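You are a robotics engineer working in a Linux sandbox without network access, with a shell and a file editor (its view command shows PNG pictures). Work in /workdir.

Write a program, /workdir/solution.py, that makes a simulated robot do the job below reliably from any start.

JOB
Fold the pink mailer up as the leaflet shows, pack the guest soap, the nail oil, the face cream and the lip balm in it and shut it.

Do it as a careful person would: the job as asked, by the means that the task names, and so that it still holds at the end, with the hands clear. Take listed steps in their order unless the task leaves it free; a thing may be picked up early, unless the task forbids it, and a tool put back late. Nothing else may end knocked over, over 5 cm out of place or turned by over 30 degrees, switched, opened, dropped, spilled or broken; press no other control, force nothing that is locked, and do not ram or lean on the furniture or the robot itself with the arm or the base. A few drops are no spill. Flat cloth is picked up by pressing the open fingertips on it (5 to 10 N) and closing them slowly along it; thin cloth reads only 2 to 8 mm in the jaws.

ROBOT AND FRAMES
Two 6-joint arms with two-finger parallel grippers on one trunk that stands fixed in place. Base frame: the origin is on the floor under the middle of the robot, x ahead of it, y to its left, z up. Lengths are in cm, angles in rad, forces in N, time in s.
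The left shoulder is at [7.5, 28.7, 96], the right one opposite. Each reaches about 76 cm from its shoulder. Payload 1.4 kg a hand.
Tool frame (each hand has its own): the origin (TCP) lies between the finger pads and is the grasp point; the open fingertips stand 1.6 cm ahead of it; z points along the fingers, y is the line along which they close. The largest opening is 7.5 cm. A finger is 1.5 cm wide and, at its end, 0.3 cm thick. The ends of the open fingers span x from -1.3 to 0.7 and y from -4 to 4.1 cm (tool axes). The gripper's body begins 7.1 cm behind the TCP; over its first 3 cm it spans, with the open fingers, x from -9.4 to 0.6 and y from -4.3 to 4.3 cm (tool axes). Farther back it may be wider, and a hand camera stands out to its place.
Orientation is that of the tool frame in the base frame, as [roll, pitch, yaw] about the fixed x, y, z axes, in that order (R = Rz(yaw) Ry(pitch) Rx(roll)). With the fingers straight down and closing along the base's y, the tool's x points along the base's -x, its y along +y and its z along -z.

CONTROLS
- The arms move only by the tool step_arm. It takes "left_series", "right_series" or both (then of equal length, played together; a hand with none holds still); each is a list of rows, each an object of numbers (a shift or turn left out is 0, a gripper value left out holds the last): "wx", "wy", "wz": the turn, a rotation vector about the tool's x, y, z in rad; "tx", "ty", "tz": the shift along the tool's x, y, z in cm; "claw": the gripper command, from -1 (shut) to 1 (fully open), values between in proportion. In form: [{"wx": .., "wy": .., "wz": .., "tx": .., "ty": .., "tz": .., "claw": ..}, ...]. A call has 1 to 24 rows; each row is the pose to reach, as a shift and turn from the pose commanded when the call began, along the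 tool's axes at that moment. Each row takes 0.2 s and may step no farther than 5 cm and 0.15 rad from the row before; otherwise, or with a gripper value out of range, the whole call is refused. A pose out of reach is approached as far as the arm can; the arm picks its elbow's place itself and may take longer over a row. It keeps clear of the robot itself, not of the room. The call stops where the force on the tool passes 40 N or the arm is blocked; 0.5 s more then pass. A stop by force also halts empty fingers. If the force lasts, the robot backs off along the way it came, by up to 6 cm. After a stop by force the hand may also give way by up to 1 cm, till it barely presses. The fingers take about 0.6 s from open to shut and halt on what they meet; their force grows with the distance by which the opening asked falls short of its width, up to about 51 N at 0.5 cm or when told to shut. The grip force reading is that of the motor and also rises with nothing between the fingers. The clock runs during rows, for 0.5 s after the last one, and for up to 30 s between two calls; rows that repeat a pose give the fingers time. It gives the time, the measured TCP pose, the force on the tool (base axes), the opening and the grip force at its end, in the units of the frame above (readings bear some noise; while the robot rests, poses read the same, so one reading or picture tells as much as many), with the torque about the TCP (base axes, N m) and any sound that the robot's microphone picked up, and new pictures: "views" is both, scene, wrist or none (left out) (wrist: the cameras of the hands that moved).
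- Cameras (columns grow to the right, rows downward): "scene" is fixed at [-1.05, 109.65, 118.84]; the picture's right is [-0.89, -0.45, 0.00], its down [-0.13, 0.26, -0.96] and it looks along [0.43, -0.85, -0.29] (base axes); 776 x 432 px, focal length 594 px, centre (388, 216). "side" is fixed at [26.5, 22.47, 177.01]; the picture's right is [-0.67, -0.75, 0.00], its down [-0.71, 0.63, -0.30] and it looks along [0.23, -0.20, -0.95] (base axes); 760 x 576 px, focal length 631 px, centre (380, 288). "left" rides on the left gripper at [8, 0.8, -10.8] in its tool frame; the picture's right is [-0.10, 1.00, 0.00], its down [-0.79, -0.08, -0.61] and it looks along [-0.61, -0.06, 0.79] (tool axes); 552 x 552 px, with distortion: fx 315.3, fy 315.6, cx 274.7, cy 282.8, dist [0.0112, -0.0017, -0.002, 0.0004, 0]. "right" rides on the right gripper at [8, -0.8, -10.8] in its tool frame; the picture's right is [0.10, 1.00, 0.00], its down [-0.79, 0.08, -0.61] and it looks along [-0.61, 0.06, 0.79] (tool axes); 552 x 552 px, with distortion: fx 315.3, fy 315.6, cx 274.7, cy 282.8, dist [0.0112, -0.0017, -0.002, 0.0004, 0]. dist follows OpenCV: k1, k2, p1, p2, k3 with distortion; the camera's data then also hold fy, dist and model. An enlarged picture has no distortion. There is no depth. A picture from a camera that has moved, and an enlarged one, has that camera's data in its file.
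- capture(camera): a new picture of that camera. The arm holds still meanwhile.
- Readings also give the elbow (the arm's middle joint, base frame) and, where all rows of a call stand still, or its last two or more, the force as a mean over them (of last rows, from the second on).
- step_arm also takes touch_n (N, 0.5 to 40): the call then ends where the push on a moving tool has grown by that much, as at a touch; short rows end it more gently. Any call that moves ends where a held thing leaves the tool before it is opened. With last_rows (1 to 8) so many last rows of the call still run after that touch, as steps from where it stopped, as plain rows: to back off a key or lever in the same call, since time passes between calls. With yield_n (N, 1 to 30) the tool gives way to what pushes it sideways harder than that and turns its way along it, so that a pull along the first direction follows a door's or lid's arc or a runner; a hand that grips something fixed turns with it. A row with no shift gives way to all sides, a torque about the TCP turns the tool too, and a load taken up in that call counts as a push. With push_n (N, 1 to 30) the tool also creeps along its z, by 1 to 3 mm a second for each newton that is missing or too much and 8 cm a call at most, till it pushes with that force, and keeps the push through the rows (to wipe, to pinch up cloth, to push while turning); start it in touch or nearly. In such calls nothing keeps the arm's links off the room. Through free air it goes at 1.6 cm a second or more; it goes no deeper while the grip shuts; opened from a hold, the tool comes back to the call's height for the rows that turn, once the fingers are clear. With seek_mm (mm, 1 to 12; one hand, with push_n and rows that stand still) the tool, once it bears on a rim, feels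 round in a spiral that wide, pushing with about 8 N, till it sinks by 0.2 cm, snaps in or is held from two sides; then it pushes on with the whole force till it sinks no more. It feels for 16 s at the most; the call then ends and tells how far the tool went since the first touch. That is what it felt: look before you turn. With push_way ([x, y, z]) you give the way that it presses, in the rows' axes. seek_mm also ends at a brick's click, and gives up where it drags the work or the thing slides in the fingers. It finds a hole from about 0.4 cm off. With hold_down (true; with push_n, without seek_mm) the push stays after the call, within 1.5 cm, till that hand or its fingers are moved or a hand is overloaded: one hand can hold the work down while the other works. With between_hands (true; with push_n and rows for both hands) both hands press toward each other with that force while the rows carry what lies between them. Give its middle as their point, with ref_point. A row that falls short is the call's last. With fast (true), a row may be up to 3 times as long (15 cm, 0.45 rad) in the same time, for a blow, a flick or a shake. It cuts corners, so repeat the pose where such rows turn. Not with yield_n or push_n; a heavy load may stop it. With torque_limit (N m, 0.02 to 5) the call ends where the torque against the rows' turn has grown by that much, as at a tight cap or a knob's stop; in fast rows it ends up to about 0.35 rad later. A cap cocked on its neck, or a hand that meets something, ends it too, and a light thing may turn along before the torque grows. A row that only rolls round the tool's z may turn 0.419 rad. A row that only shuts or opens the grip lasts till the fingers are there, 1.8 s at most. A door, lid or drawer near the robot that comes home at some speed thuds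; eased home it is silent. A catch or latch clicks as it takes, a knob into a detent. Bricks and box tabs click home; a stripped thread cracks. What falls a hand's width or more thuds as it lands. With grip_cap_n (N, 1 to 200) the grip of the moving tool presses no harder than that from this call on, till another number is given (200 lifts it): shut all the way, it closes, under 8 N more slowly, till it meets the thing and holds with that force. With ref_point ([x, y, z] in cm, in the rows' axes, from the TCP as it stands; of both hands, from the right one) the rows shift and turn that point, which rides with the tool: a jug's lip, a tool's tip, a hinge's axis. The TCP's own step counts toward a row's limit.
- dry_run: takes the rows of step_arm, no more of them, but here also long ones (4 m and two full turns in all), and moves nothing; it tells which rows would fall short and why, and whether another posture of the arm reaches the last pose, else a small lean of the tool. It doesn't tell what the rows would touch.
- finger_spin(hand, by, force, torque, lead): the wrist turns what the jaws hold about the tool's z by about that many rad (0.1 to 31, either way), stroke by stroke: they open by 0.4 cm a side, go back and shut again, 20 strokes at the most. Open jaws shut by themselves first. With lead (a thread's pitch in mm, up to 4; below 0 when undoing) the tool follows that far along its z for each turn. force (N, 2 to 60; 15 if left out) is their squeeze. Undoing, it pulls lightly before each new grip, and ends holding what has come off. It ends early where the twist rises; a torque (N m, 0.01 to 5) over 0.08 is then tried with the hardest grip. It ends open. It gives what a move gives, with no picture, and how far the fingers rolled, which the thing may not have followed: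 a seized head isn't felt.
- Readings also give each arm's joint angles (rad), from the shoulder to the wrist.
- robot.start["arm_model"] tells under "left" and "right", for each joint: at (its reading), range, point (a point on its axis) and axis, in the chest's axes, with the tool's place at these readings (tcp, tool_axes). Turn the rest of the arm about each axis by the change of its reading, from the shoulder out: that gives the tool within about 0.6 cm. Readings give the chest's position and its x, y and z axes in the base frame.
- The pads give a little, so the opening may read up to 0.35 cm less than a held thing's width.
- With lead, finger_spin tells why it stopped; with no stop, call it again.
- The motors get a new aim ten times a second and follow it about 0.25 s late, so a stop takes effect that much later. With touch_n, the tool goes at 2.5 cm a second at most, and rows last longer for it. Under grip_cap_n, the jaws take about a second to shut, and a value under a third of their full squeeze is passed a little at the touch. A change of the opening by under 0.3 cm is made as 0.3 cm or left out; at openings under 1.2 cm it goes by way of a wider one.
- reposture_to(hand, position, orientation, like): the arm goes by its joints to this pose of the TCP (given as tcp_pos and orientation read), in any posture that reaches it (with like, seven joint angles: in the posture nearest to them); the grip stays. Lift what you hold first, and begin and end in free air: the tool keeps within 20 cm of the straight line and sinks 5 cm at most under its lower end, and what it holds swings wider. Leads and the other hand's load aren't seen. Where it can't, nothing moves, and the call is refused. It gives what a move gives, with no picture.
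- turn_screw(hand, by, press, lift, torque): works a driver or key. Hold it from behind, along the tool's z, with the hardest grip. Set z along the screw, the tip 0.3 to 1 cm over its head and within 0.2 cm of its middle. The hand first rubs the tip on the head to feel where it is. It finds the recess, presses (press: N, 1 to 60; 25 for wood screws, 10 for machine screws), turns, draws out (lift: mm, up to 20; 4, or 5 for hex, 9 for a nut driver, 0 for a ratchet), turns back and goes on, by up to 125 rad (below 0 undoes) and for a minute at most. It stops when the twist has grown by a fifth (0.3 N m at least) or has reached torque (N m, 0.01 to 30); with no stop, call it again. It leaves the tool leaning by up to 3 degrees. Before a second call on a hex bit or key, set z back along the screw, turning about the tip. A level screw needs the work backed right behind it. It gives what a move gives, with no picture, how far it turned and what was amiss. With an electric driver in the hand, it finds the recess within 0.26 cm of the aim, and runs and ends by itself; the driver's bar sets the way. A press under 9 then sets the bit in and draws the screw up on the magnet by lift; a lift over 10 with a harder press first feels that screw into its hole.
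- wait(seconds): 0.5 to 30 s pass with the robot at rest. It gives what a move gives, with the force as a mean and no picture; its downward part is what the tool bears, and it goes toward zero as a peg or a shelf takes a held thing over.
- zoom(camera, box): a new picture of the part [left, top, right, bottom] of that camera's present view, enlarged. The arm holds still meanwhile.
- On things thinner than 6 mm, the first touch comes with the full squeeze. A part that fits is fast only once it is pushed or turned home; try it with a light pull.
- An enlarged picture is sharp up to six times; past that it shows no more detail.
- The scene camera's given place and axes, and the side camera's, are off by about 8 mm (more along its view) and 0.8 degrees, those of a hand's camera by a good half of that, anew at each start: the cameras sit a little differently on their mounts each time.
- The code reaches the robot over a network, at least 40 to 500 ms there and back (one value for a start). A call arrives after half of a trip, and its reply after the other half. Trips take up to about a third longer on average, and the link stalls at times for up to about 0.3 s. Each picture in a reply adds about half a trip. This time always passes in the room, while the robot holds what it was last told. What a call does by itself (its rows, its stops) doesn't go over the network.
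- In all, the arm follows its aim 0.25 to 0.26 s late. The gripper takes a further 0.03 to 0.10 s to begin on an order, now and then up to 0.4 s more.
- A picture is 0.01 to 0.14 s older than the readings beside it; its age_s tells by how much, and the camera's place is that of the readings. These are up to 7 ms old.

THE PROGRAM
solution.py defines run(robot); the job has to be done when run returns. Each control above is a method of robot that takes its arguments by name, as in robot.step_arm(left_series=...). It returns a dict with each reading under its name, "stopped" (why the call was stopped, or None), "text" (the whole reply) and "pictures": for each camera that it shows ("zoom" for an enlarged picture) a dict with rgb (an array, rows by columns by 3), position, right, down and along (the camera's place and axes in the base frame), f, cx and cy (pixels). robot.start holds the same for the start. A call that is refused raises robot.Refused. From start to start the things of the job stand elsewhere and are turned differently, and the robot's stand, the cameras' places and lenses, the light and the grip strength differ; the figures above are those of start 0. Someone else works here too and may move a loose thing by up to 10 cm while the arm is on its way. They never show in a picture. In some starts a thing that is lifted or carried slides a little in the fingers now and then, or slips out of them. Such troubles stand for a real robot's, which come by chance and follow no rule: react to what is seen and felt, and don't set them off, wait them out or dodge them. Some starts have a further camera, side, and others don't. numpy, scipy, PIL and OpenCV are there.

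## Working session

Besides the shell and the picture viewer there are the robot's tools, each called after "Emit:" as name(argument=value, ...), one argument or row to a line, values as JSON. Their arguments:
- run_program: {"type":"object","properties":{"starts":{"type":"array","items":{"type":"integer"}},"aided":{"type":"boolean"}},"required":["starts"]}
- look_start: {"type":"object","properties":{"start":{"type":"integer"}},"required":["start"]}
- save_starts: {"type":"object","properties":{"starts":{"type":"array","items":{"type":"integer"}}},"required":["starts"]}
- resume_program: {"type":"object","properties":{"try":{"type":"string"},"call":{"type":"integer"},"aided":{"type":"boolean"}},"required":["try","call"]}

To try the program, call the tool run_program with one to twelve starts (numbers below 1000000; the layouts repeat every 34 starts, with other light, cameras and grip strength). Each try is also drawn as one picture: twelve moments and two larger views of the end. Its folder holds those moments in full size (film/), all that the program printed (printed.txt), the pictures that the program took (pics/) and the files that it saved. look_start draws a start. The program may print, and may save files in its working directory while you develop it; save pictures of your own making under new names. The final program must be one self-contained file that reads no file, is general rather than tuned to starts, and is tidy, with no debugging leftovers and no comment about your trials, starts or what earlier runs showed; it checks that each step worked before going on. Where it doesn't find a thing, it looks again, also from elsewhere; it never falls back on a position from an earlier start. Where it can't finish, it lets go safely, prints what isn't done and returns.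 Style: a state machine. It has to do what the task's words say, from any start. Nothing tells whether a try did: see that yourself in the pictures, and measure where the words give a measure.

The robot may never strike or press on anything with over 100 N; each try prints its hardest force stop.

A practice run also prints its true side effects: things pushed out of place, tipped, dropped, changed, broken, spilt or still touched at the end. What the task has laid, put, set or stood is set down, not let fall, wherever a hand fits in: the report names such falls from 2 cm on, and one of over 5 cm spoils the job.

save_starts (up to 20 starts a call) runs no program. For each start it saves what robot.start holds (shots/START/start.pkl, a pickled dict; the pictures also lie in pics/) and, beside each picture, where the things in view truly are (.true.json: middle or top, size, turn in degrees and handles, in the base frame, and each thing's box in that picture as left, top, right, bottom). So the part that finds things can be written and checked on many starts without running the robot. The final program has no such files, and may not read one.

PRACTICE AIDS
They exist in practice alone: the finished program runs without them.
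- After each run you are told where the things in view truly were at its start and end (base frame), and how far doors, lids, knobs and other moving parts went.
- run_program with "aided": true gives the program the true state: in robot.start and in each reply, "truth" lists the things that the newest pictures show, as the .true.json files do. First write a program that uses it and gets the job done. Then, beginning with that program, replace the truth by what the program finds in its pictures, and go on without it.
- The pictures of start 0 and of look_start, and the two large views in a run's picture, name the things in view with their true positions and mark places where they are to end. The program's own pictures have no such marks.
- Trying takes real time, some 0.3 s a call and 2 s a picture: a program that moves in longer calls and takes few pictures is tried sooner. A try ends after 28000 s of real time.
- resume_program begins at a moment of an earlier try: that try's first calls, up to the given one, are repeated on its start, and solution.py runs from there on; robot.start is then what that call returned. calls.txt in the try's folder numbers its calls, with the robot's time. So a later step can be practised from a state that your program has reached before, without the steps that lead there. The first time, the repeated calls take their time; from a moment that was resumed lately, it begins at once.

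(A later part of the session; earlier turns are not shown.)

```bash
cd /workdir && cat src/c_vision.py src/d_room.py
```

```text
# ---------------------------------------------------------------- seeing

def disc(radius):
    return cv2.getStructuringElement(cv2.MORPH_ELLIPSE, (2 * radius + 1, 2 * radius + 1))


def grown(mask, radius):
    return cv2.dilate(mask.astype(np.uint8), disc(radius)) > 0


def opened(mask, radius):
    return cv2.morphologyEx(mask.astype(np.uint8), cv2.MORPH_OPEN, disc(radius)) > 0


def sample(image, pixels, outside=0.0):
    """Reads an image between its pixels."""
    return ndimage.map_coordinates(image, [pixels[..., 1], pixels[..., 0]], np.float32, order=1, cval=outside)


def tints(rgb):
    """Red against green, blue against green, and brightness."""
    smooth = cv2.GaussianBlur(rgb.astype(np.float32), (0, 0), 1.0) + 2
    return np.log(smooth[..., 0] / smooth[..., 1]), np.log(smooth[..., 2] / smooth[..., 1]), smooth.mean(2)


class WhiteBalance:
    """Takes a camera's colour cast from the grey table, which fills most of its pictures."""

    def __init__(self):
        self.counts = np.zeros((30, 50))

    def correct(self, rgb):
        red, blue, light = tints(rgb)
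        lit = (light > 90) & (light < 235)
        self.counts += np.histogram2d(red[lit], blue[lit], self.counts.shape, [[-0.17, 0.13], [-0.25, 0.25]])[0]
        i, j = np.unravel_index(cv2.GaussianBlur(self.counts, (0, 0), 1.5).argmax(), self.counts.shape)
        return rgb * np.exp([0.165 - 0.01 * i, 0, 0.245 - 0.01 * j]).astype(np.float32)


class View:
    """A hand camera's picture, without distortion and colour cast, and the camera's true pose."""

    def __init__(self, picture, balance, hand, q, way, pose, robot_balls):
        self.hand, self.q, self.way, self.pose = hand, q, way, pose
        self.focal = picture['f']
        self.centre = np.array([picture['cx'], picture['cy']]) - 0.5
        lens = np.array([[self.focal, 0, self.centre[0]], [0, picture.get('fy', self.focal), self.centre[1]], [0, 0, 1]])
        plain = lens.copy()
        plain[1, 1] = self.focal
        rgb = cv2.undistort(np.ascontiguousarray(picture['rgb']), lens, np.array(picture.get('dist', np.zeros(5))), None, plain)
        self.rgb = balance.correct(rgb)
        red, blue, light = tints(self.rgb)
        robot = np.zeros(light.shape, np.uint8)
        for pixel, depth, radius in zip(*self.project(robot_balls[:, :3]), robot_balls[:, 3]):
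            if depth > 3:
                cv2.circle(robot, tuple(int(c) for c in pixel), int(self.focal * radius / depth), 1, -1)
        self.pink = (red > 0.12) & (blue > -0.1) & (blue < 0.75 * red) & (light > np.where(robot, 65, 30))
        self.wood = (red > 0.06) & (blue < -0.17) & (light > 60)
        self.hidden = grown((opened((light < 80) & ~self.pink, 4) | (rgb.max(2) == 0) | (robot > 0)) & ~self.pink, 3)

    def project(self, points):
        local = (points - self.pose[:3, 3]) @ self.pose[:3, :3]
        return local[..., :2] / np.maximum(local[..., 2:], 0.01) * self.focal + self.centre, local[..., 2]

    def on_level(self, pixels, height):
        """Where the rays through these pixels meet a level plane."""
        rays = np.c_[(pixels - self.centre) / self.focal, np.ones(len(pixels))] @ self.pose[:3, :3].T
        return self.pose[:3, 3] + rays * (height - self.pose[2, 3]) / np.minimum(rays[:, 2:], -1e-3)

    def from_above(self, image, outside=0.0):
        """The image laid on the table's grid."""
        return sample(image, self.project(GRID)[0], outside)


GRID = np.stack(np.meshgrid(np.arange(0.0, 105), np.arange(-70.0, 85), [TABLE], indexing='ij'), -1)[:, :, 0]


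def find_flat_blank(views):
    """The place of the flat blank that fits the pink in the views best, and the share of it that is seen."""
    pink = sum(view.from_above(view.pink) for view in views)
    seen = sum(1 - view.from_above(view.hidden, 1.0) for view in views)
    evidence = np.pad((2 * pink - seen) / np.maximum(seen, 1), 29).astype(np.float32)
    patch = np.stack(np.meshgrid(np.arange(-29.0, 30), np.arange(-29.0, 30), [0.0], indexing='ij'), -1)[:, :, 0]
    best = (-1.0, None)
    for yaw in np.arange(-180, 180, 3) * DEG:
        shape = (panel_at(patch @ turn(EZ, yaw)[:3, :3]) != 255).astype(np.float32)
        score = cv2.matchTemplate(evidence, shape, cv2.TM_CCORR) / shape.sum()
        cell = np.unravel_index(score.argmax(), score.shape)
        if score[cell] > best[0]:
            best = (score[cell], np.array([*GRID[cell][:2], yaw]))
    return best[1], best[0]


def card_hits(frames, eye, points):
    """For each panel, at which fraction of the way from the eye to each point the ray meets it; inf if not."""
    back = inv(frames)
    start, end = apply(back, eye[None]), apply(back, points)
    fraction = start[..., 2] / (start[..., 2] - end[..., 2] + 1e-9)
    meets = panel_at(start + fraction[..., None] * (end - start)) == np.arange(len(frames))[:, None]
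    return np.where(meets & (fraction > 0), fraction, np.inf)


class Edges:
    """The points of the mailer's edges that a view should show."""

    def __init__(self, mailer, view):
        self.frames = mailer.frames()
        eye = view.pose[:3, 3]
        frames = self.frames[RIM_PANEL]
        point = apply(frames, RIM_POINT[:, None])[:, 0]
        outward, normal = np.einsum('nij,nj->ni', frames[:, :3, :3], RIM_OUT), frames[:, :3, 2]
        across = unit(np.cross(point - eye, np.cross(normal, outward)))
        across *= np.sign((across * outward).sum(1))[:, None]
        point = point + CARD / 2 * np.sign((across * normal).sum(1))[:, None] * normal
        pixel, depth = view.project(point)
        shown = (depth > 3) & (sample(view.hidden, pixel, 1.0) < 0.01)
        point, across, pixel, depth, panel, cut = (a[shown] for a in (point, across, pixel, depth, RIM_PANEL, RIM_CUT))
        reach = np.linalg.norm(point - eye, axis=1)
        inside = card_hits(self.frames, eye, point - 0.12 * across)
        inside[panel, np.arange(len(panel))] = np.inf
        beside = card_hits(self.frames, eye, point + across * (4.5 * depth / view.focal)[:, None])
        outline, behind = np.isinf(beside.min(0)), self.frames[beside.argmin(0)]
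        stands_out = (np.abs(((point - behind[:, :3, 3]) * behind[:, :3, 2]).sum(1)) > 0.6) & (beside.min(0) > 1)
        shown = ((inside.min(0) - 1) * reach > -0.3) & (outline | stands_out)
        self.point, self.across, self.pixel, self.panel, self.outline = (
            a[shown] for a in (point, across, pixel, panel, outline))
        step = (view.project(self.point + 0.01 * self.across)[0] - self.pixel) / 0.01
        self.scale, self.normal = np.linalg.norm(step, axis=1), unit(step)

    def profiles(self, image, offsets, outside=0.0):
        return sample(image, self.pixel[:, None] + offsets[:, None] * self.normal[:, None], outside)

    def search(self, view, reach):
        """How many pixels outward each edge truly lies, and which of them were found."""
        rows = np.arange(len(self.pixel))
        if reach > 4:
            offsets = np.arange(-reach - 4.0, reach + 5)
            pink = self.profiles(view.pink, offsets)
            bare = 1 - pink - 3 * self.profiles(view.hidden, offsets, 1.0)
            n = len(offsets)
            step = sum(pink[:, 4 - k:n - 4 - k] + bare[:, 4 + k:n - 4 + k] for k in range(1, 5)) / 8
            best = (step - 0.15 * np.abs(offsets[4:-4]) / reach).argmax(1)
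            return offsets[4:-4][best], self.outline & (step[rows, best] > 0.8)
        offsets = np.arange(-reach - 2, reach + 2.01, 0.25)
        red, green, blue = (ndimage.gaussian_filter1d(self.profiles(view.rgb[..., k], offsets), 2.5) for k in range(3))
        red, green, blue = (c[:, :-8] - c[:, 8:] for c in (red, green, blue))
        step = np.where(self.outline[:, None], np.hypot(red - green, blue - green), np.abs(red + green + blue) / 3)
        weight = np.maximum(step - 0.7 * step.max(1, keepdims=True), 1e-9)
        found = (weight * offsets[4:-4]).sum(1) / weight.sum(1)
        return found, (step.max(1) > 8) & (np.abs(found) < reach)

    def slopes(self, mailer, view):
        """How the edges move in the picture with the mailer's place, its creases and the camera's pose."""
        pull = self.across * self.scale[:, None]
        moment = np.cross(self.point, pull)
        axes = np.einsum('nij,nj->ni', self.frames[:, :3, :3], CREASE_AXIS)
        pivots = apply(self.frames, CREASE_AT[:, None])[:, 0]
        by_crease = (moment @ axes.T - pull @ np.cross(axes, pivots).T) * MOVES_WITH[self.panel]
        by_place = np.c_[pull[:, :2], np.cross(self.point - mailer.pose[:3, 3], pull)[:, 2]]
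        by_camera = -np.c_[pull @ view.pose[:3, :3], np.cross(self.point - view.pose[:3, 3], pull) @ view.pose[:3, :3]]
        return np.c_[by_place, by_crease], by_camera


def locate_camera(mailer, view):
    """The camera's pose in the frame of a mailer of known shape and its information matrix, or None."""
    for reach in (40, 30, 20, 14, 8, 5, 3, 3, 3):
        edges = Edges(mailer, view)
        miss, found = edges.search(view, reach)
        if found.sum() < 50:
            return None
        miss, slopes = miss[found], edges.slopes(mailer, view)[1][found]
        noise = reach / 3 if reach > 4 else 0.5
        damping = np.diag([1, 1, 1, 100, 100, 100]) * (1 if reach > 10 else 0.01)
        change = np.zeros(6)
        for _ in range(4):
            weighted = slopes.T / (noise**2 + (miss - slopes @ change)**2)
            information = weighted @ slopes
            change = np.linalg.solve(information + damping, weighted @ miss)
        view.pose = view.pose @ nudge(change)
    if (np.abs(miss - slopes @ change) < 0.8).sum() < 0.7 * len(found):
        return None
    return inv(mailer.pose) @ view.pose, information


def refine(mailer, views, spread, reaches=(12, 8, 5, 3, 3, 2)):
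    """Fits place and creases, whose errors have about this spread, to the edges in the views."""
    spread = np.r_[spread, np.tile([0.05] * 3 + [0.12 * DEG] * 3, len(views))]
    total, count = np.zeros(len(spread)), 3 + len(NAMES)
    for reach in reaches:
        misses, rows = [], []
        for k, view in enumerate(views):
            edges = Edges(mailer, view)
            miss, found = edges.search(view, reach)
            slopes = np.zeros((len(miss), len(spread)))
            slopes[:, :count], slopes[:, count + 6 * k:count + 6 * k + 6] = edges.slopes(mailer, view)
            misses.append(miss[found])
            rows.append(slopes[found])
        miss, slopes, change = np.concatenate(misses), np.concatenate(rows), np.zeros(len(spread))
        for noise in np.array([3, 2, 1, 1]) * (reach / 3 if reach > 4 else 0.5):
            weighted = slopes.T / (noise**2 + (miss - slopes @ change)**2) / 4
            information = weighted @ slopes + np.diag(spread**-2.0)
            change = np.linalg.solve(information, weighted @ miss - total / spread**2)
        total[:count] += change[:count]
        mailer = Mailer(mailer.place + change[:3], mailer.angles + change[3:count])
    return mailer, np.sqrt(np.diag(inv(information)))[:count]


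class Calibration:
    """Fits the errors of both arms to views of the flat blank, which may lie elsewhere from view to view."""

    def __init__(self, models):
        self.models = models
        self.views, self.poses, self.weights, self.spots = [], [], [], []
        self.places = []

    def add(self, view, moved=False):
        """Takes in a view; tells whether it showed the blank well enough."""
        place, share = find_flat_blank([view])
        located = locate_camera(Mailer(place), view) if share > 0.3 else None
        if located is None:
            view.pose = self.models[view.hand].camera(view.q, view.way)
            return False
        scatter = 9 * inv(located[1]) + np.diag([0.03] * 3 + [0.1 * DEG] * 3)**2
        self.views.append(view)
        self.poses.append(located[0])
        self.weights.append(inv(np.linalg.cholesky(scatter)))
        self.spots.append(self.spots[-1] + moved if self.spots else 0)
        best = self._fit(np.array(self.spots))
        if best[0] > 60 + 12 * len(self.views):
            order = np.arange(len(self.spots))
            splits = [self._fit(self.spots + (order >= k)) for k in order[1:] if self.spots[k] == self.spots[k - 1]]
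            best = min([best] + [fit for fit in splits if fit[0] < 0.6 * best[0]], key=lambda fit: fit[0])
        self.misfit, self.spots, self.places, errors = best
        for model, found in zip(self.models.values(), errors):
            model.errors = found
        for seen in self.views:
            seen.pose = self.models[seen.hand].camera(seen.q, seen.way)
        return True

    def count(self, hand):
        return sum(view.hand == hand for view in self.views)

    def _fit(self, spots):
        poses, weights = np.array(self.poses), np.array(self.weights)
        q, way = np.array([v.q for v in self.views]), np.array([v.way for v in self.views])
        own = [np.array([v.hand == hand for v in self.views]) for hand in self.models]

        def unpack(x):
            return ArmModel.USUAL + ArmModel.SPREAD * x[:72].reshape(2, 36), x[72:].reshape(-1, 3)

        def cameras(errors):
            result = np.zeros_like(poses)
            for model, rows, guess in zip(self.models.values(), own, errors):
                result[rows] = model.camera(q[rows], way[rows], guess)
            return result

        def misses(x):
            errors, places = unpack(x)
            six = as_six(inv(on_table(places)[spots] @ poses) @ cameras(errors))
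            return np.r_[np.einsum('nij,nj->ni', weights, six).ravel(), x[:72]]

        blanks = cameras([ArmModel.USUAL] * 2) @ inv(poses)
        firsts = blanks[np.searchsorted(spots, np.arange(spots[-1] + 1))]
        x = np.r_[np.zeros(72), np.c_[firsts[:, :2, 3], np.arctan2(firsts[:, 1, 0], firsts[:, 0, 0])].ravel()]
        for _ in range(3):
            miss = misses(x)
            slopes = np.array([misses(x + step) - miss for step in 1e-5 * np.eye(len(x))]).T / 1e-5
            x = x - np.linalg.lstsq(slopes, miss, rcond=None)[0]
        errors, places = unpack(x)
        return (misses(x)**2).sum(), [int(spot) for spot in spots], places, errors


# ---------------------------------------------------------------- keeping clear

def _hand_balls():
    """Balls that cover a hand: x, y, z and radius in the tool frame, and the finger (-1, 0, 1) that carries each."""
    finger = ((0.15, 0.15, (0.45, -0.45)), (1.0, 0.25, (0.35, -1.1)), (2.0, 0.35, (0.25, -0.75, -1.75)),
              (3.0, 0.52, (0.1, -1.1, -2.3)), (4.0, 0.75, (-0.15, -1.5, -2.95)), (5.5, 1.1, (-0.5, -2.5, -4.5)),
              (7.0, 1.4, (-0.8, -3.2, -5.6, -8.0)))
    balls = [(x, side * radius, TIP - back, radius, side) for back, radius, xs in finger for x in xs for side in (-1, 1)]
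    balls += [(x, y, -8.3, 1.7, 0) for x in (-1, -4.4, -7.8) for y in (-2.9, 0, 2.9)]
    balls += [(-4.4, 0, -12, 3.4, 0), (-4.4, 0, -16.6, 4.0, 0), (8.7, 0, -11.7, 2.0, 0), (5.5, 0, -11.5, 1.2, 0),
              (2.5, 0, -11.5, 1.2, 0)]
    return np.array(balls)


HAND_BALLS = _hand_balls()
FOREARM_BALLS = np.array([(24.5, 0, 6, 4), (19, 0, 6, 3.5), (14, 0, 6, 3.5), (9, 0, 6, 3.5), (4, 0, 4, 4), (0, 0, 0, 5)])
UPPER_BALLS = np.array([(0, 0, 0, 6), (0, 0, 7, 5), (0, 0, 13, 4.5), (0, 0, 19, 4.5)])
BALL_RADII = np.r_[HAND_BALLS[:, 3], FOREARM_BALLS[:, 3], UPPER_BALLS[:, 3]]
BEHIND_TIP = np.r_[TIP - HAND_BALLS[:, 2], [30] * len(FOREARM_BALLS), [60] * len(UPPER_BALLS)]


def hand_balls(pose, opening):
    return apply(pose, HAND_BALLS[:, :3] + np.asarray(opening, float)[..., None, None] / 2 * HAND_BALLS[:, 4:] * EY)


def arm_balls(model, q, opening):
    """The middles of the balls that cover an arm."""
    links = model.links(q)
    return np.concatenate([hand_balls(links[5], opening), apply(links[2], FOREARM_BALLS[:, :3]),
                           apply(links[1], UPPER_BALLS[:, :3])], -2)


def gap_between(balls, others):
    """For each posture of one arm, its smallest gap to the other arm in any of its postures."""
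    others = others.reshape(-1, 3)
    distance = (cdist(balls.reshape(-1, 3), others) - np.resize(BALL_RADII, len(others))).min(1)
    return (distance.reshape(balls.shape[:-1]) - BALL_RADII).min(-1)


def grid_cells(points):
    cell = np.clip(np.round(np.nan_to_num(points[..., :2]) - GRID[0, 0, :2]), 0, np.array(GRID.shape[:2]) - 1).astype(int)
    return cell[..., 0], cell[..., 1]


class Room:
    """What stands on and around the table, as heights over its grid."""

    def __init__(self):
        self.free = np.zeros(GRID.shape[:2], bool)
        self.set_heights(np.where(GRID[..., 0] > 64, 30.0, 3.5))

    def set_heights(self, heights):
        self.heights = np.where(GRID[..., 0] < 13, 16.0, heights).astype(np.float32)
        self.near = np.array([cv2.dilate(self.heights, disc(radius)) for radius in range(1, 8)])

    def gaps(self, balls):
        """How far each ball is above what lies under it."""
        under = self.near[(np.ceil(BALL_RADII).astype(int), *grid_cells(balls))]
        return np.where(BEHIND_TIP > 30, np.inf, balls[..., 2] - BALL_RADII - TABLE - under)

    def conflicts(self, mailer, places, margin=2, overhang=4.0):
        """For each place, how many points of the mailer would meet something there or lack the table's support."""
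        points = apply(on_table(places) @ inv(mailer.pose), mailer.points()[::5])
        base = apply(on_table(places), OUTLINES[0])
        meets = points[..., 2] < TABLE + 1.2 * self.near[(margin - 1, *grid_cells(points))] - 1
        return meets.sum(-1) + 20 * (self.depth[grid_cells(base)] < -overhang).sum(-1)

    def survey(self, views, mailer):
        """Maps the bare table, its front edge and the board from views of the flat blank and its surroundings."""
        blank = panel_at(apply(inv(mailer.pose), GRID)) != 255
        beside = grown(blank, 2) & ~blank
        table, wood = np.zeros((2, *blank.shape))
        for view in views:
            red, blue, light = tints(view.rgb)
            even = ndimage.gaussian_gradient_magnitude(np.log(light), 1.2) < 0.018
            patches, count = ndimage.label(opened((np.abs(red) < 0.09) & (np.abs(blue) < 0.11) & even & ~view.hidden, 2))
            pixels = view.project(GRID)[0]
            patches = ndimage.map_coordinates(patches, [pixels[..., 1], pixels[..., 0]], order=0)
            table += (patches > 0) & (np.bincount(patches[beside], minlength=count + 1) > 8)[patches]
            wood += view.from_above(view.wood)
        rows = np.flatnonzero((table > 0).any(0))
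        ys, nearest = GRID[0, rows, 1], GRID[(table[:, rows] > 0).argmax(0), 0, 0]
        slopes, starts = np.meshgrid(np.arange(-0.35, 0.35, 0.005), np.arange(12, 45, 0.25))
        behind = nearest - starts[..., None] - slopes[..., None] * ys
        best = ((np.abs(behind) < 0.7).sum(-1) - (behind < -1).sum(-1)).argmax()
        self.depth = GRID[..., 0] - starts.flat[best] - slopes.flat[best] * GRID[..., 1] + 1.0
        self.free = ~grown(~grown((table > 0) | blank, 2), 2) & (self.depth > 0)
        self.free |= grown(self.free, 4) & (self.depth >= 0) & (self.depth < 5) & ~grown(opened((wood > 0.5) & (self.depth > 3), 2), 2)
        low = self.free | (self.depth < 28) | grown(ndimage.binary_fill_holes(grown(opened(wood > 0.5, 1), 1)), 3)
        heights = np.minimum(3.5 + 2 * ndimage.distance_transform_edt(~low), 30)
        self.set_heights(np.where(self.depth < 0, -5, np.where(self.free, 0, heights)))
```

```bash
cd /workdir && cat src/e_rig.py src/f_strokes.py
```

```text
# ---------------------------------------------------------------- moving

class Arm:
    """One arm's model and what it was last told."""

    def __init__(self, hand, start):
        self.hand = hand
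        self.read(start)
        picture = start['pictures'][hand]
        camera = shift(*picture['position'])
        camera[:3, :3] = Rotation.from_matrix(np.array([picture[k] for k in ('right', 'down', 'along')]).T).as_matrix()
        self.model = ArmModel(hand, inv(tool_pose(hand, self.q)) @ camera)
        self.balance = WhiteBalance()
        self.lags = [np.array([0.25, 0.84, 0.49, 0.55, 0.46, 0.44]) * DEG]
        self.opening = self.jaws
        self.forget_aim()

    def read(self, reply):
        pose = shift(*reply[f'{self.hand}_tcp_pos'])
        pose[:3, :3] = Rotation.from_euler('xyz', reply[f'{self.hand}_orientation']).as_matrix()
        self.q = joint_angles(self.hand, pose)
        if np.isnan(self.q).any():
            self.q = np.delete(reply[f'{self.hand}_joint angles'], 2)
        self.jaws = reply[f'{self.hand}_opening']

    def forget_aim(self):
        self.aim, self.told, self.way, self.adrift = self.q, self.q, np.zeros(6), True

    @property
    def pose(self):
        return self.model.tool(self.q, self.way)

    @property
    def aimed_pose(self):
        return self.model.tool(self.aim)

    def balls(self):
        return arm_balls(self.model, self.q, self.jaws)

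    def orders(self, path):
        """The angles to ask for along a path: each joint is led by as much as its friction holds it back."""
        lead = np.median(self.lags, 0) - self.model.errors[ArmModel.BACKLASH]
        orders = []
        for q in path:
            self.way = np.where(np.abs(q - self.aim) > 2e-4, np.sign(q - self.aim), self.way)
            self.aim = q
            orders.append(np.clip(q + lead * self.way, JOINT_LOW + 0.01, JOINT_HIGH - 0.01))
        return np.array(orders)


def strides(poses):
    """The shift and the turn from each pose to the next."""
    six = as_six(inv(poses[:-1]) @ poses[1:])
    return np.linalg.norm(six[:, :3], axis=1), np.linalg.norm(six[:, 3:], axis=1)


def subdivided(rows, counts):
    """The rows after the first, with each step cut into so many equal ones."""
    return np.concatenate([np.linspace(a, b, int(n) + 1)[1:] for a, b, n in zip(rows[:-1], rows[1:], counts)])


class Rig:
    """Moves the arms along true poses and takes views."""

    def __init__(self, robot):
        self.robot = robot
        self.arms = {hand: Arm(hand, robot.start) for hand in SIDE}
        self.room = Room()
        self.random = np.random.default_rng(0)
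        self.reply = robot.start

    def note(self, reply):
        self.reply = reply
        for arm in self.arms.values():
            arm.read(reply)

    def view(self, hand, picture=None):
        arm = self.arms[hand]
        picture = picture or self.robot.capture(camera=hand)['pictures'][hand]
        balls = np.r_[np.c_[arm.balls(), BALL_RADII + 0.35][BEHIND_TIP < 10],
                      np.c_[self.arms[OTHER[hand]].balls(), BALL_RADII + 0.5]]
        return View(picture, arm.balance, hand, arm.q, arm.way, arm.model.camera(arm.q, arm.way), balls)

    def wait(self, seconds):
        self.note(self.robot.wait(seconds=float(seconds)))

    def play(self, paths):
        """Runs paths of rows (six joint angles and the opening), one for each hand that moves."""
        length = max(len(path) for path in paths.values())
        orders, counts = {}, np.ones(length)
        for hand, path in paths.items():
            arm = self.arms[hand]
            path = np.asarray(path)[np.minimum(np.arange(length), len(path) - 1)]
            if joint_room(path[:, :6]).min() < -0.03:
                raise Trouble(f'the {hand} arm cannot reach')
            orders[hand] = np.r_[[[*arm.told, arm.opening]], np.c_[arm.orders(path[:, :6]), path[:, 6]]]
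            far, turned = strides(tool_pose(hand, orders[hand][:, :6]))
            counts = np.maximum(counts, np.ceil(np.maximum(far / 4.6, turned / 0.14)))
        orders = {hand: subdivided(rows, counts) for hand, rows in orders.items()}
        for first in range(0, int(counts.sum()), 24):
            series = {}
            for hand, rows in orders.items():
                arm, rows = self.arms[hand], rows[first:first + 24]
                steps = as_six(inv(tool_pose(hand, arm.told)) @ tool_pose(hand, rows[:, :6]))
                claws = np.clip(2 * rows[:, 6] / WIDE - 1, -1, 1)
                series[f'{hand}_series'] = [dict(zip(('tx', 'ty', 'tz', 'wx', 'wy', 'wz', 'claw'), map(float, row)))
                                            for row in np.c_[steps, claws]]
                arm.told, arm.opening = rows[-1, :6], rows[-1, 6]
            self.note(self.robot.step_arm(**series))
            if self.reply['stopped']:
                for hand in orders:
                    self.arms[hand].forget_aim()
                raise Trouble(f'a move was stopped: {self.reply["stopped"]}')
            for hand in orders:
                self.arms[hand].adrift |= f'{hand} hand out of reach' in self.reply['text']

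    def clearance(self, hand, q, opening, mailer=None):
        """For each posture, the smallest gap to the room, the other arm and the card."""
        balls = arm_balls(self.arms[hand].model, q, opening)
        gap = np.minimum(self.room.gaps(balls).min(-1), gap_between(balls, self.arms[OTHER[hand]].balls()) - 1.5)
        if mailer is not None:
            gap = np.minimum(gap, (mailer.distance(balls) - BALL_RADII).min(-1))
        return gap

    def route(self, hand, goal, opening, mailer=None, margin=1.5):
        """A path of joint angles through free air to the goal."""
        arm = self.arms[hand]
        ends = np.array([arm.aim, goal])
        end_poses, end_gaps = arm.model.tool(ends), self.clearance(hand, ends, opening, mailer)
        best, shortest = None, np.inf
        for attempt in range(1500):
            stops = ends
            if attempt:
                size = min(0.3 + attempt / 60, 1.6)
                moves = size * (self.random.normal(0, 6, (2, 3)) + [-5, 3 * SIDE[hand], 8])
                vias = arm.model.joints(shift(*moves.T) @ end_poses)
                vias = vias + self.random.uniform(0, 0.4) * (vias[::-1] - vias) * self.random.integers(0, 2, (2, 1))
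                if np.isnan(vias).any():
                    continue
                stops = np.r_[ends[:1], np.clip(vias, JOINT_LOW + 0.06, JOINT_HIGH - 0.06), ends[1:]]
            fine = np.r_[stops[:1], subdivided(stops, [12] * (len(stops) - 1))]
            far, turned = strides(tool_pose(hand, fine))
            time = np.r_[0, np.cumsum(np.maximum(far / 3.0, turned / 0.11) + 1e-6)]
            if time[-1] < shortest:
                ticks = np.linspace(0, time[-1], 2 * int(np.ceil(time[-1])) + 1)
                path = np.array([np.interp(ticks, time, column) for column in fine.T]).T
                needed = np.minimum(margin, np.minimum(end_gaps[0] + 0.3 * ticks, end_gaps[1] + 0.3 * ticks[::-1]) - 0.3)
                if (self.clearance(hand, path, opening, mailer) >= needed).all():
                    best, shortest, found_at = path[2::2], time[-1], attempt if best is None else found_at
            if best is not None and (attempt == 0 or attempt > found_at + 25):
                return best
        if best is None:
            raise Trouble(f'the {hand} arm finds no free way')
        return best

    def travel(self, hand, goal, opening=None, mailer=None, margin=1.5):
        opening = self.arms[hand].opening if opening is None else opening
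        path = self.route(hand, goal, opening, mailer, margin)
        path = np.r_[path, path[-1:]]
        self.play({hand: np.c_[path, np.full(len(path), opening)]})
        self.anchor(hand)

    def anchor(self, hand):
        """Rows count from the pose last commanded; after one fell short, that pose is set anew."""
        arm = self.arms[hand]
        if arm.adrift:
            pose = tool_pose(hand, arm.told)
            with contextlib.suppress(self.robot.Refused):
                self.note(self.robot.reposture_to(
                    hand=hand, position=pose[:3, 3].tolist(), like=np.insert(arm.told, 2, 0).tolist(),
                    orientation=Rotation.from_matrix(pose[:3, :3]).as_euler('xyz').tolist()))
                arm.adrift = False

    def viewpoints(self, hand, target, distances, mailer=None, margin=4.0, count=1500):
        """Free postures from which the hand's camera sees the target over the fingers."""
        model = self.arms[hand].model
        bearing = np.arctan2(target[1] - 30 * SIDE[hand], target[0] - 6)
        pitch, lean, roll = self.random.uniform([-60, -40, -100], [25, 40, 100], (count, 3)).T * DEG
        tools = turn(EZ, bearing) @ turn(EY, pitch) @ turn(EX, lean) @ turn(EZ, roll) @ DOWN
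        sight = self.random.uniform(*distances, (count, 1)) * unit(np.array([0, -0.25, 1]))
        aimed = apply(tools @ model.camera_mount, sight[:, None])[:, 0]
        q = model.joints(shift(*(target - aimed).T) @ tools)
        q = q[ease(q) > 0.1]
        return q[self.clearance(hand, q, WIDE, mailer) > margin]


# ---------------------------------------------------------------- strokes

def key_poses(keys, finger=0):
    """The tool poses of keys (u, v, z, heading, lean, pitch, twist, opening).

    A key places the middle between the fingertips, or with finger = 1 the outer and with -1 the inner
    tip. The heading (degrees from v) tells which way is outward, the hand leans that way, pitches in
    the plane of its fingers and twists about its own axis.
    """
    u, v, z, opening = (keys[..., k] for k in (0, 1, 2, 7))
    heading, lean, pitch, twist = (keys[..., k] * DEG for k in range(3, 7))
    return (shift(u, v, z) @ turn(EZ, heading) @ turn(EX, -lean) @ turn(EY, pitch)
            @ shift(0, -finger * opening / 2, TIP) @ turn(EZ, twist) @ DOWN)


def corner_drop(pitch):
    """How much lower than its middle the corner of a pitched fingertip is."""
    return 0.6 * np.abs(np.sin(pitch * DEG))


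def card_gaps(mailer, keys, finger=0, behind=1.5, panels=NAMES):
    """How far the hand, but for its fingertips, stays from card and table; gaps near the tips count for more."""
    chosen = BEHIND_TIP[:len(HAND_BALLS)] > behind
    balls = hand_balls(mailer.pose @ key_poses(keys, finger), keys[..., 7])[..., chosen, :]
    weight = np.maximum(6 / BEHIND_TIP[:len(HAND_BALLS)][chosen], 1)
    distance = np.minimum(mailer.distance(balls, panels), np.where(weight > 1, np.inf, balls[..., 2] - TABLE))
    return ((distance - HAND_BALLS[chosen, 3]) * weight).min(-1)


class Stroke:
    """Many ways for a hand to make one stroke on the mailer, each a series of keys."""

    def __init__(self, mailer, random, finger=0, held=True, count=400):
        self.mailer, self.random, self.finger, self.held, self.count = mailer, random, finger, held, count
        self.hold_area = ((-11, -21), (22, 21))
        self.keys = np.zeros((count, 0, 8))
        self.shapes, self.paces, self.dwells, self.forces = [], [], [], []
        self.gaps, self.costs = np.full(count, 9.0), np.zeros(count)
        self.latest = dict(at=0, heading=0, lean=0, pitch=0, twist=self.either(0, 180), opening=0)

    def between(self, low, high):
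        return self.random.uniform(low, high, self.count)

    def either(self, *values):
        return self.random.choice(values, self.count)

    def add(self, shape=(), pace=1.0, dwell=0.0, behind=1.5, force=(0, 0, 0), **changes):
        """Adds a key that differs from the last by the changes; the creases in shape have moved by then."""
        self.latest.update(changes)
        at, *others = self.latest.values()
        key = np.column_stack([np.broadcast_to(at, (self.count, 3))] + [np.broadcast_to(x, self.count) for x in others])
        self.keys = np.concatenate([self.keys, key[:, None]], 1)
        self.shapes.append((self.shapes or [self.mailer])[-1].changed(shape))
        self.paces.append(pace)
        self.dwells.append(dwell)
        self.forces.append(force)
        clear = self.gaps > 0
        self.gaps[clear] = np.minimum(self.gaps[clear], card_gaps(self.shapes[-1], key[clear], self.finger, behind))

    def rows(self, way):
        """One way's keys, with enough between them for a row each."""
        keys = self.keys[way]
        change = np.abs(np.diff(keys, axis=0))
        size = np.max([np.linalg.norm(change[:, :3], axis=1), change[:, 3:7].max(1) / 6, change[:, 7] / 1.2], 0)
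        rows = [keys[:1]]
        for k, count in enumerate(np.maximum(np.ceil(size / self.paces[1:]), 1)):
            rows += [subdivided(keys[k:k + 2], [count]), np.tile(keys[k + 1], (round(self.dwells[k + 1] * 5), 1))]
        return np.concatenate(rows)


def spot(u, v, z):
    return np.column_stack(np.broadcast_arrays(u, v, z))


def steps(first, last, most):
    """Evenly spaced values after the first, up to the last."""
    return np.linspace(first, last, int(np.ceil(abs(last - first) / most)) + 1)[1:]


def outward_heading(name):
    axis = CREASE_AXIS[NAMES.index(name)]
    return np.arctan2(axis[1], axis[0]) / DEG


def rest_angle(angle, dwell):
    """Where a crease springs back to after it was held at an angle for so long."""
    return (0.66 - 0.12 * np.exp(-dwell / 7)) * (angle - 12)


def prising(mailer, random, name, radius, along, angle):
    """A finger's pad drags a flat panel's edge off the table, goes under it and pushes it to an angle."""
    stroke = Stroke(mailer, random, finger=1, count=200)
    along, pitch = stroke.between(*along) * stroke.either(-1, 1), stroke.between(-50, 50)
    stroke.costs += np.abs(pitch) / 150

    def level(radius, z):
        return mailer.by_crease(name, along, radius, 0) * [1, 1, 0] + spot(0, 0, z + corner_drop(pitch))

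    inward = np.cross(CREASE_AXIS[NAMES.index(name)], EZ)
    stroke.add(at=level(radius + 0.7, 3.5), heading=outward_heading(name), lean=12, pitch=pitch, opening=5)
    if mailer[name] < 12:
        stroke.add(at=level(radius + 0.65, 0.5))
        stroke.add(at=level(radius + 0.6, -0.3), pace=0.4, behind=6)
        stroke.add(at=level(radius - 2.4, -0.3), pace=0.8, behind=6, force=4 * inward)
        stroke.add(at=level(radius - 2.4, 0.5), pace=0.07, behind=6)
        for now in (16, 32, 48):
            edge = radius * np.exp(1j * now * DEG)
            stroke.add({name: now}, at=level(edge.real - 2.2, edge.imag - 0.4 - now / 60), pace=0.4, behind=6)
        stroke.add({name: rest_angle(48, 0)}, at=level(radius + 0.5, edge.imag - 1), behind=6)
    stroke.add(at=level(radius + 0.7, 0.4), behind=6)
    stroke.add(at=level(radius - 1.5, 0.6), behind=6)
    for now in steps(20, angle, 20):
        stroke.add({name: now}, at=mailer.by_crease(name, along, radius - 1.5, now) + spot(0, 0, corner_drop(pitch)),
                   pace=0.7, behind=6)
    return stroke, along, spot(0, 0, corner_drop(pitch))


def raising_front(mailer, random, angle, dwell):
    stroke, along, raised = prising(mailer, random, 'front', 5.75, (2.2, 7), angle)
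    stroke.add(dwell=dwell, behind=6)
    for now in steps(angle, rest_angle(angle, dwell) - 15, 25):
        stroke.add({'front': now + 15}, at=mailer.by_crease('front', along, 4.3, now) + raised, behind=6)
    stroke.add(at=stroke.latest['at'] + 4.5 * EZ, behind=6, pace=1.5)
    return stroke


def raising_back(mailer, random, angle=100, dwell=10):
    """The fingers pinch the tuck and pull lid and back wall up, taut so that the crease between them stays straight."""
    stroke, along, _ = prising(mailer, random, 'tuck', 5.15, (0, 4), 75)
    stroke.hold_area = ((-1.5, -6.5), (HALF_DEPTH, 6.5))

    def on_tuck(now, taut, lean, radius=2.6):
        at = mailer.by_crease('back', along, 16.62 + taut, now, -CARD / 2)
        return dict(shape={'back': now, 'tuck': 90 - lean - now}, lean=lean, behind=4.5,
                    at=at + radius * spot(np.sin(lean * DEG), 0, np.cos(lean * DEG)))

    stroke.add(**on_tuck(0, 0.1, 15))
    stroke.add(opening=0, dwell=0.4, behind=4.5)
    stroke.add(**on_tuck(1, 0.7, 15))
    for now in steps(0, angle, 12):
        stroke.add(**on_tuck(now, 1.0, min(15, 90 - now)), pace=1.5, dwell=dwell * (now == angle))
    for now in steps(angle, rest_angle(angle, dwell), 15):
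        stroke.add(**on_tuck(now, 0.3, min(15, 90 - now)), pace=1.5)
    stroke.add(**on_tuck(now - 6, 0, 15), opening=4)
    stroke.add(**on_tuck(now - 6, 0, 15, 8))
    return stroke


def pushing(mailer, random, name, radius, along, angle, dwell):
    """The tip of the shut fingers pushes a panel to an angle and lets it spring back."""
    stroke = Stroke(mailer, random, count=30000)
    along, start = stroke.between(*along), mailer[name]
    way = np.sign(angle - start)
    rest = max(rest_angle(angle, dwell), start) if way > 0 else start
    first = np.array([stroke.between(-80, 80), stroke.between(-80, 80), stroke.between(-180, 180)])
    change = random.normal(0, abs(angle - start) / 4, first.shape)
    stroke.costs += np.linalg.norm(change, axis=0) / 400

    def touching(now, gap=0.0, drawn=0.0):
        lean, pitch, twist = first + change * (now - start) / (angle - start)
        axes = (turn(EX, -lean * DEG) @ turn(EY, pitch * DEG) @ turn(EZ, twist * DEG))[:, :3, :3]
        middle = mailer.by_crease(name, along, radius, now, -CARD / 2)
        normal = (mailer.by_crease(name, along, radius, now, way - CARD / 2) - middle)[0]
        offset = gap + CARD / 2 + np.abs(normal @ axes) @ [0.6, 0.3, 0]
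        return dict(shape={name: now}, at=middle + np.outer(offset, normal) + drawn * axes[..., 2],
                    lean=lean, pitch=pitch, twist=twist, force=-normal * (0.7 if ' ' in name else 2))

    stroke.add(**touching(start, 1.2, 5))
    stroke.add(**touching(start, 1.2))
    for now in np.r_[start, steps(start, angle, 20)]:
        stroke.add(**touching(now), pace=0.6, dwell=dwell * (now == angle))
    for now in steps(angle, rest, 25):
        stroke.add(**touching(now), pace=0.7)
    stroke.add(**touching(rest, 1.2))
    stroke.add(**touching(rest, 1.2, 5))
    return stroke


def pinching_front(mailer, random):
    """The fingers take the standing front wall from above."""
    stroke = Stroke(mailer, random, held=False, count=80)
    along, pitch = stroke.between(2.2, 6) * stroke.either(-1, 1), stroke.between(-45, 45)
    stroke.costs += np.abs(pitch) / 100 + np.abs(along) / 30
    stroke.add(at=mailer.by_crease('front', along, 8.5, behind=-0.1), heading=90, lean=90 - mailer['front'], pitch=pitch, opening=3.5)
    stroke.add(at=mailer.by_crease('front', along, 3.2, behind=-0.1))
    stroke.add(opening=0, behind=3.5, dwell=0.4)
    return stroke
```

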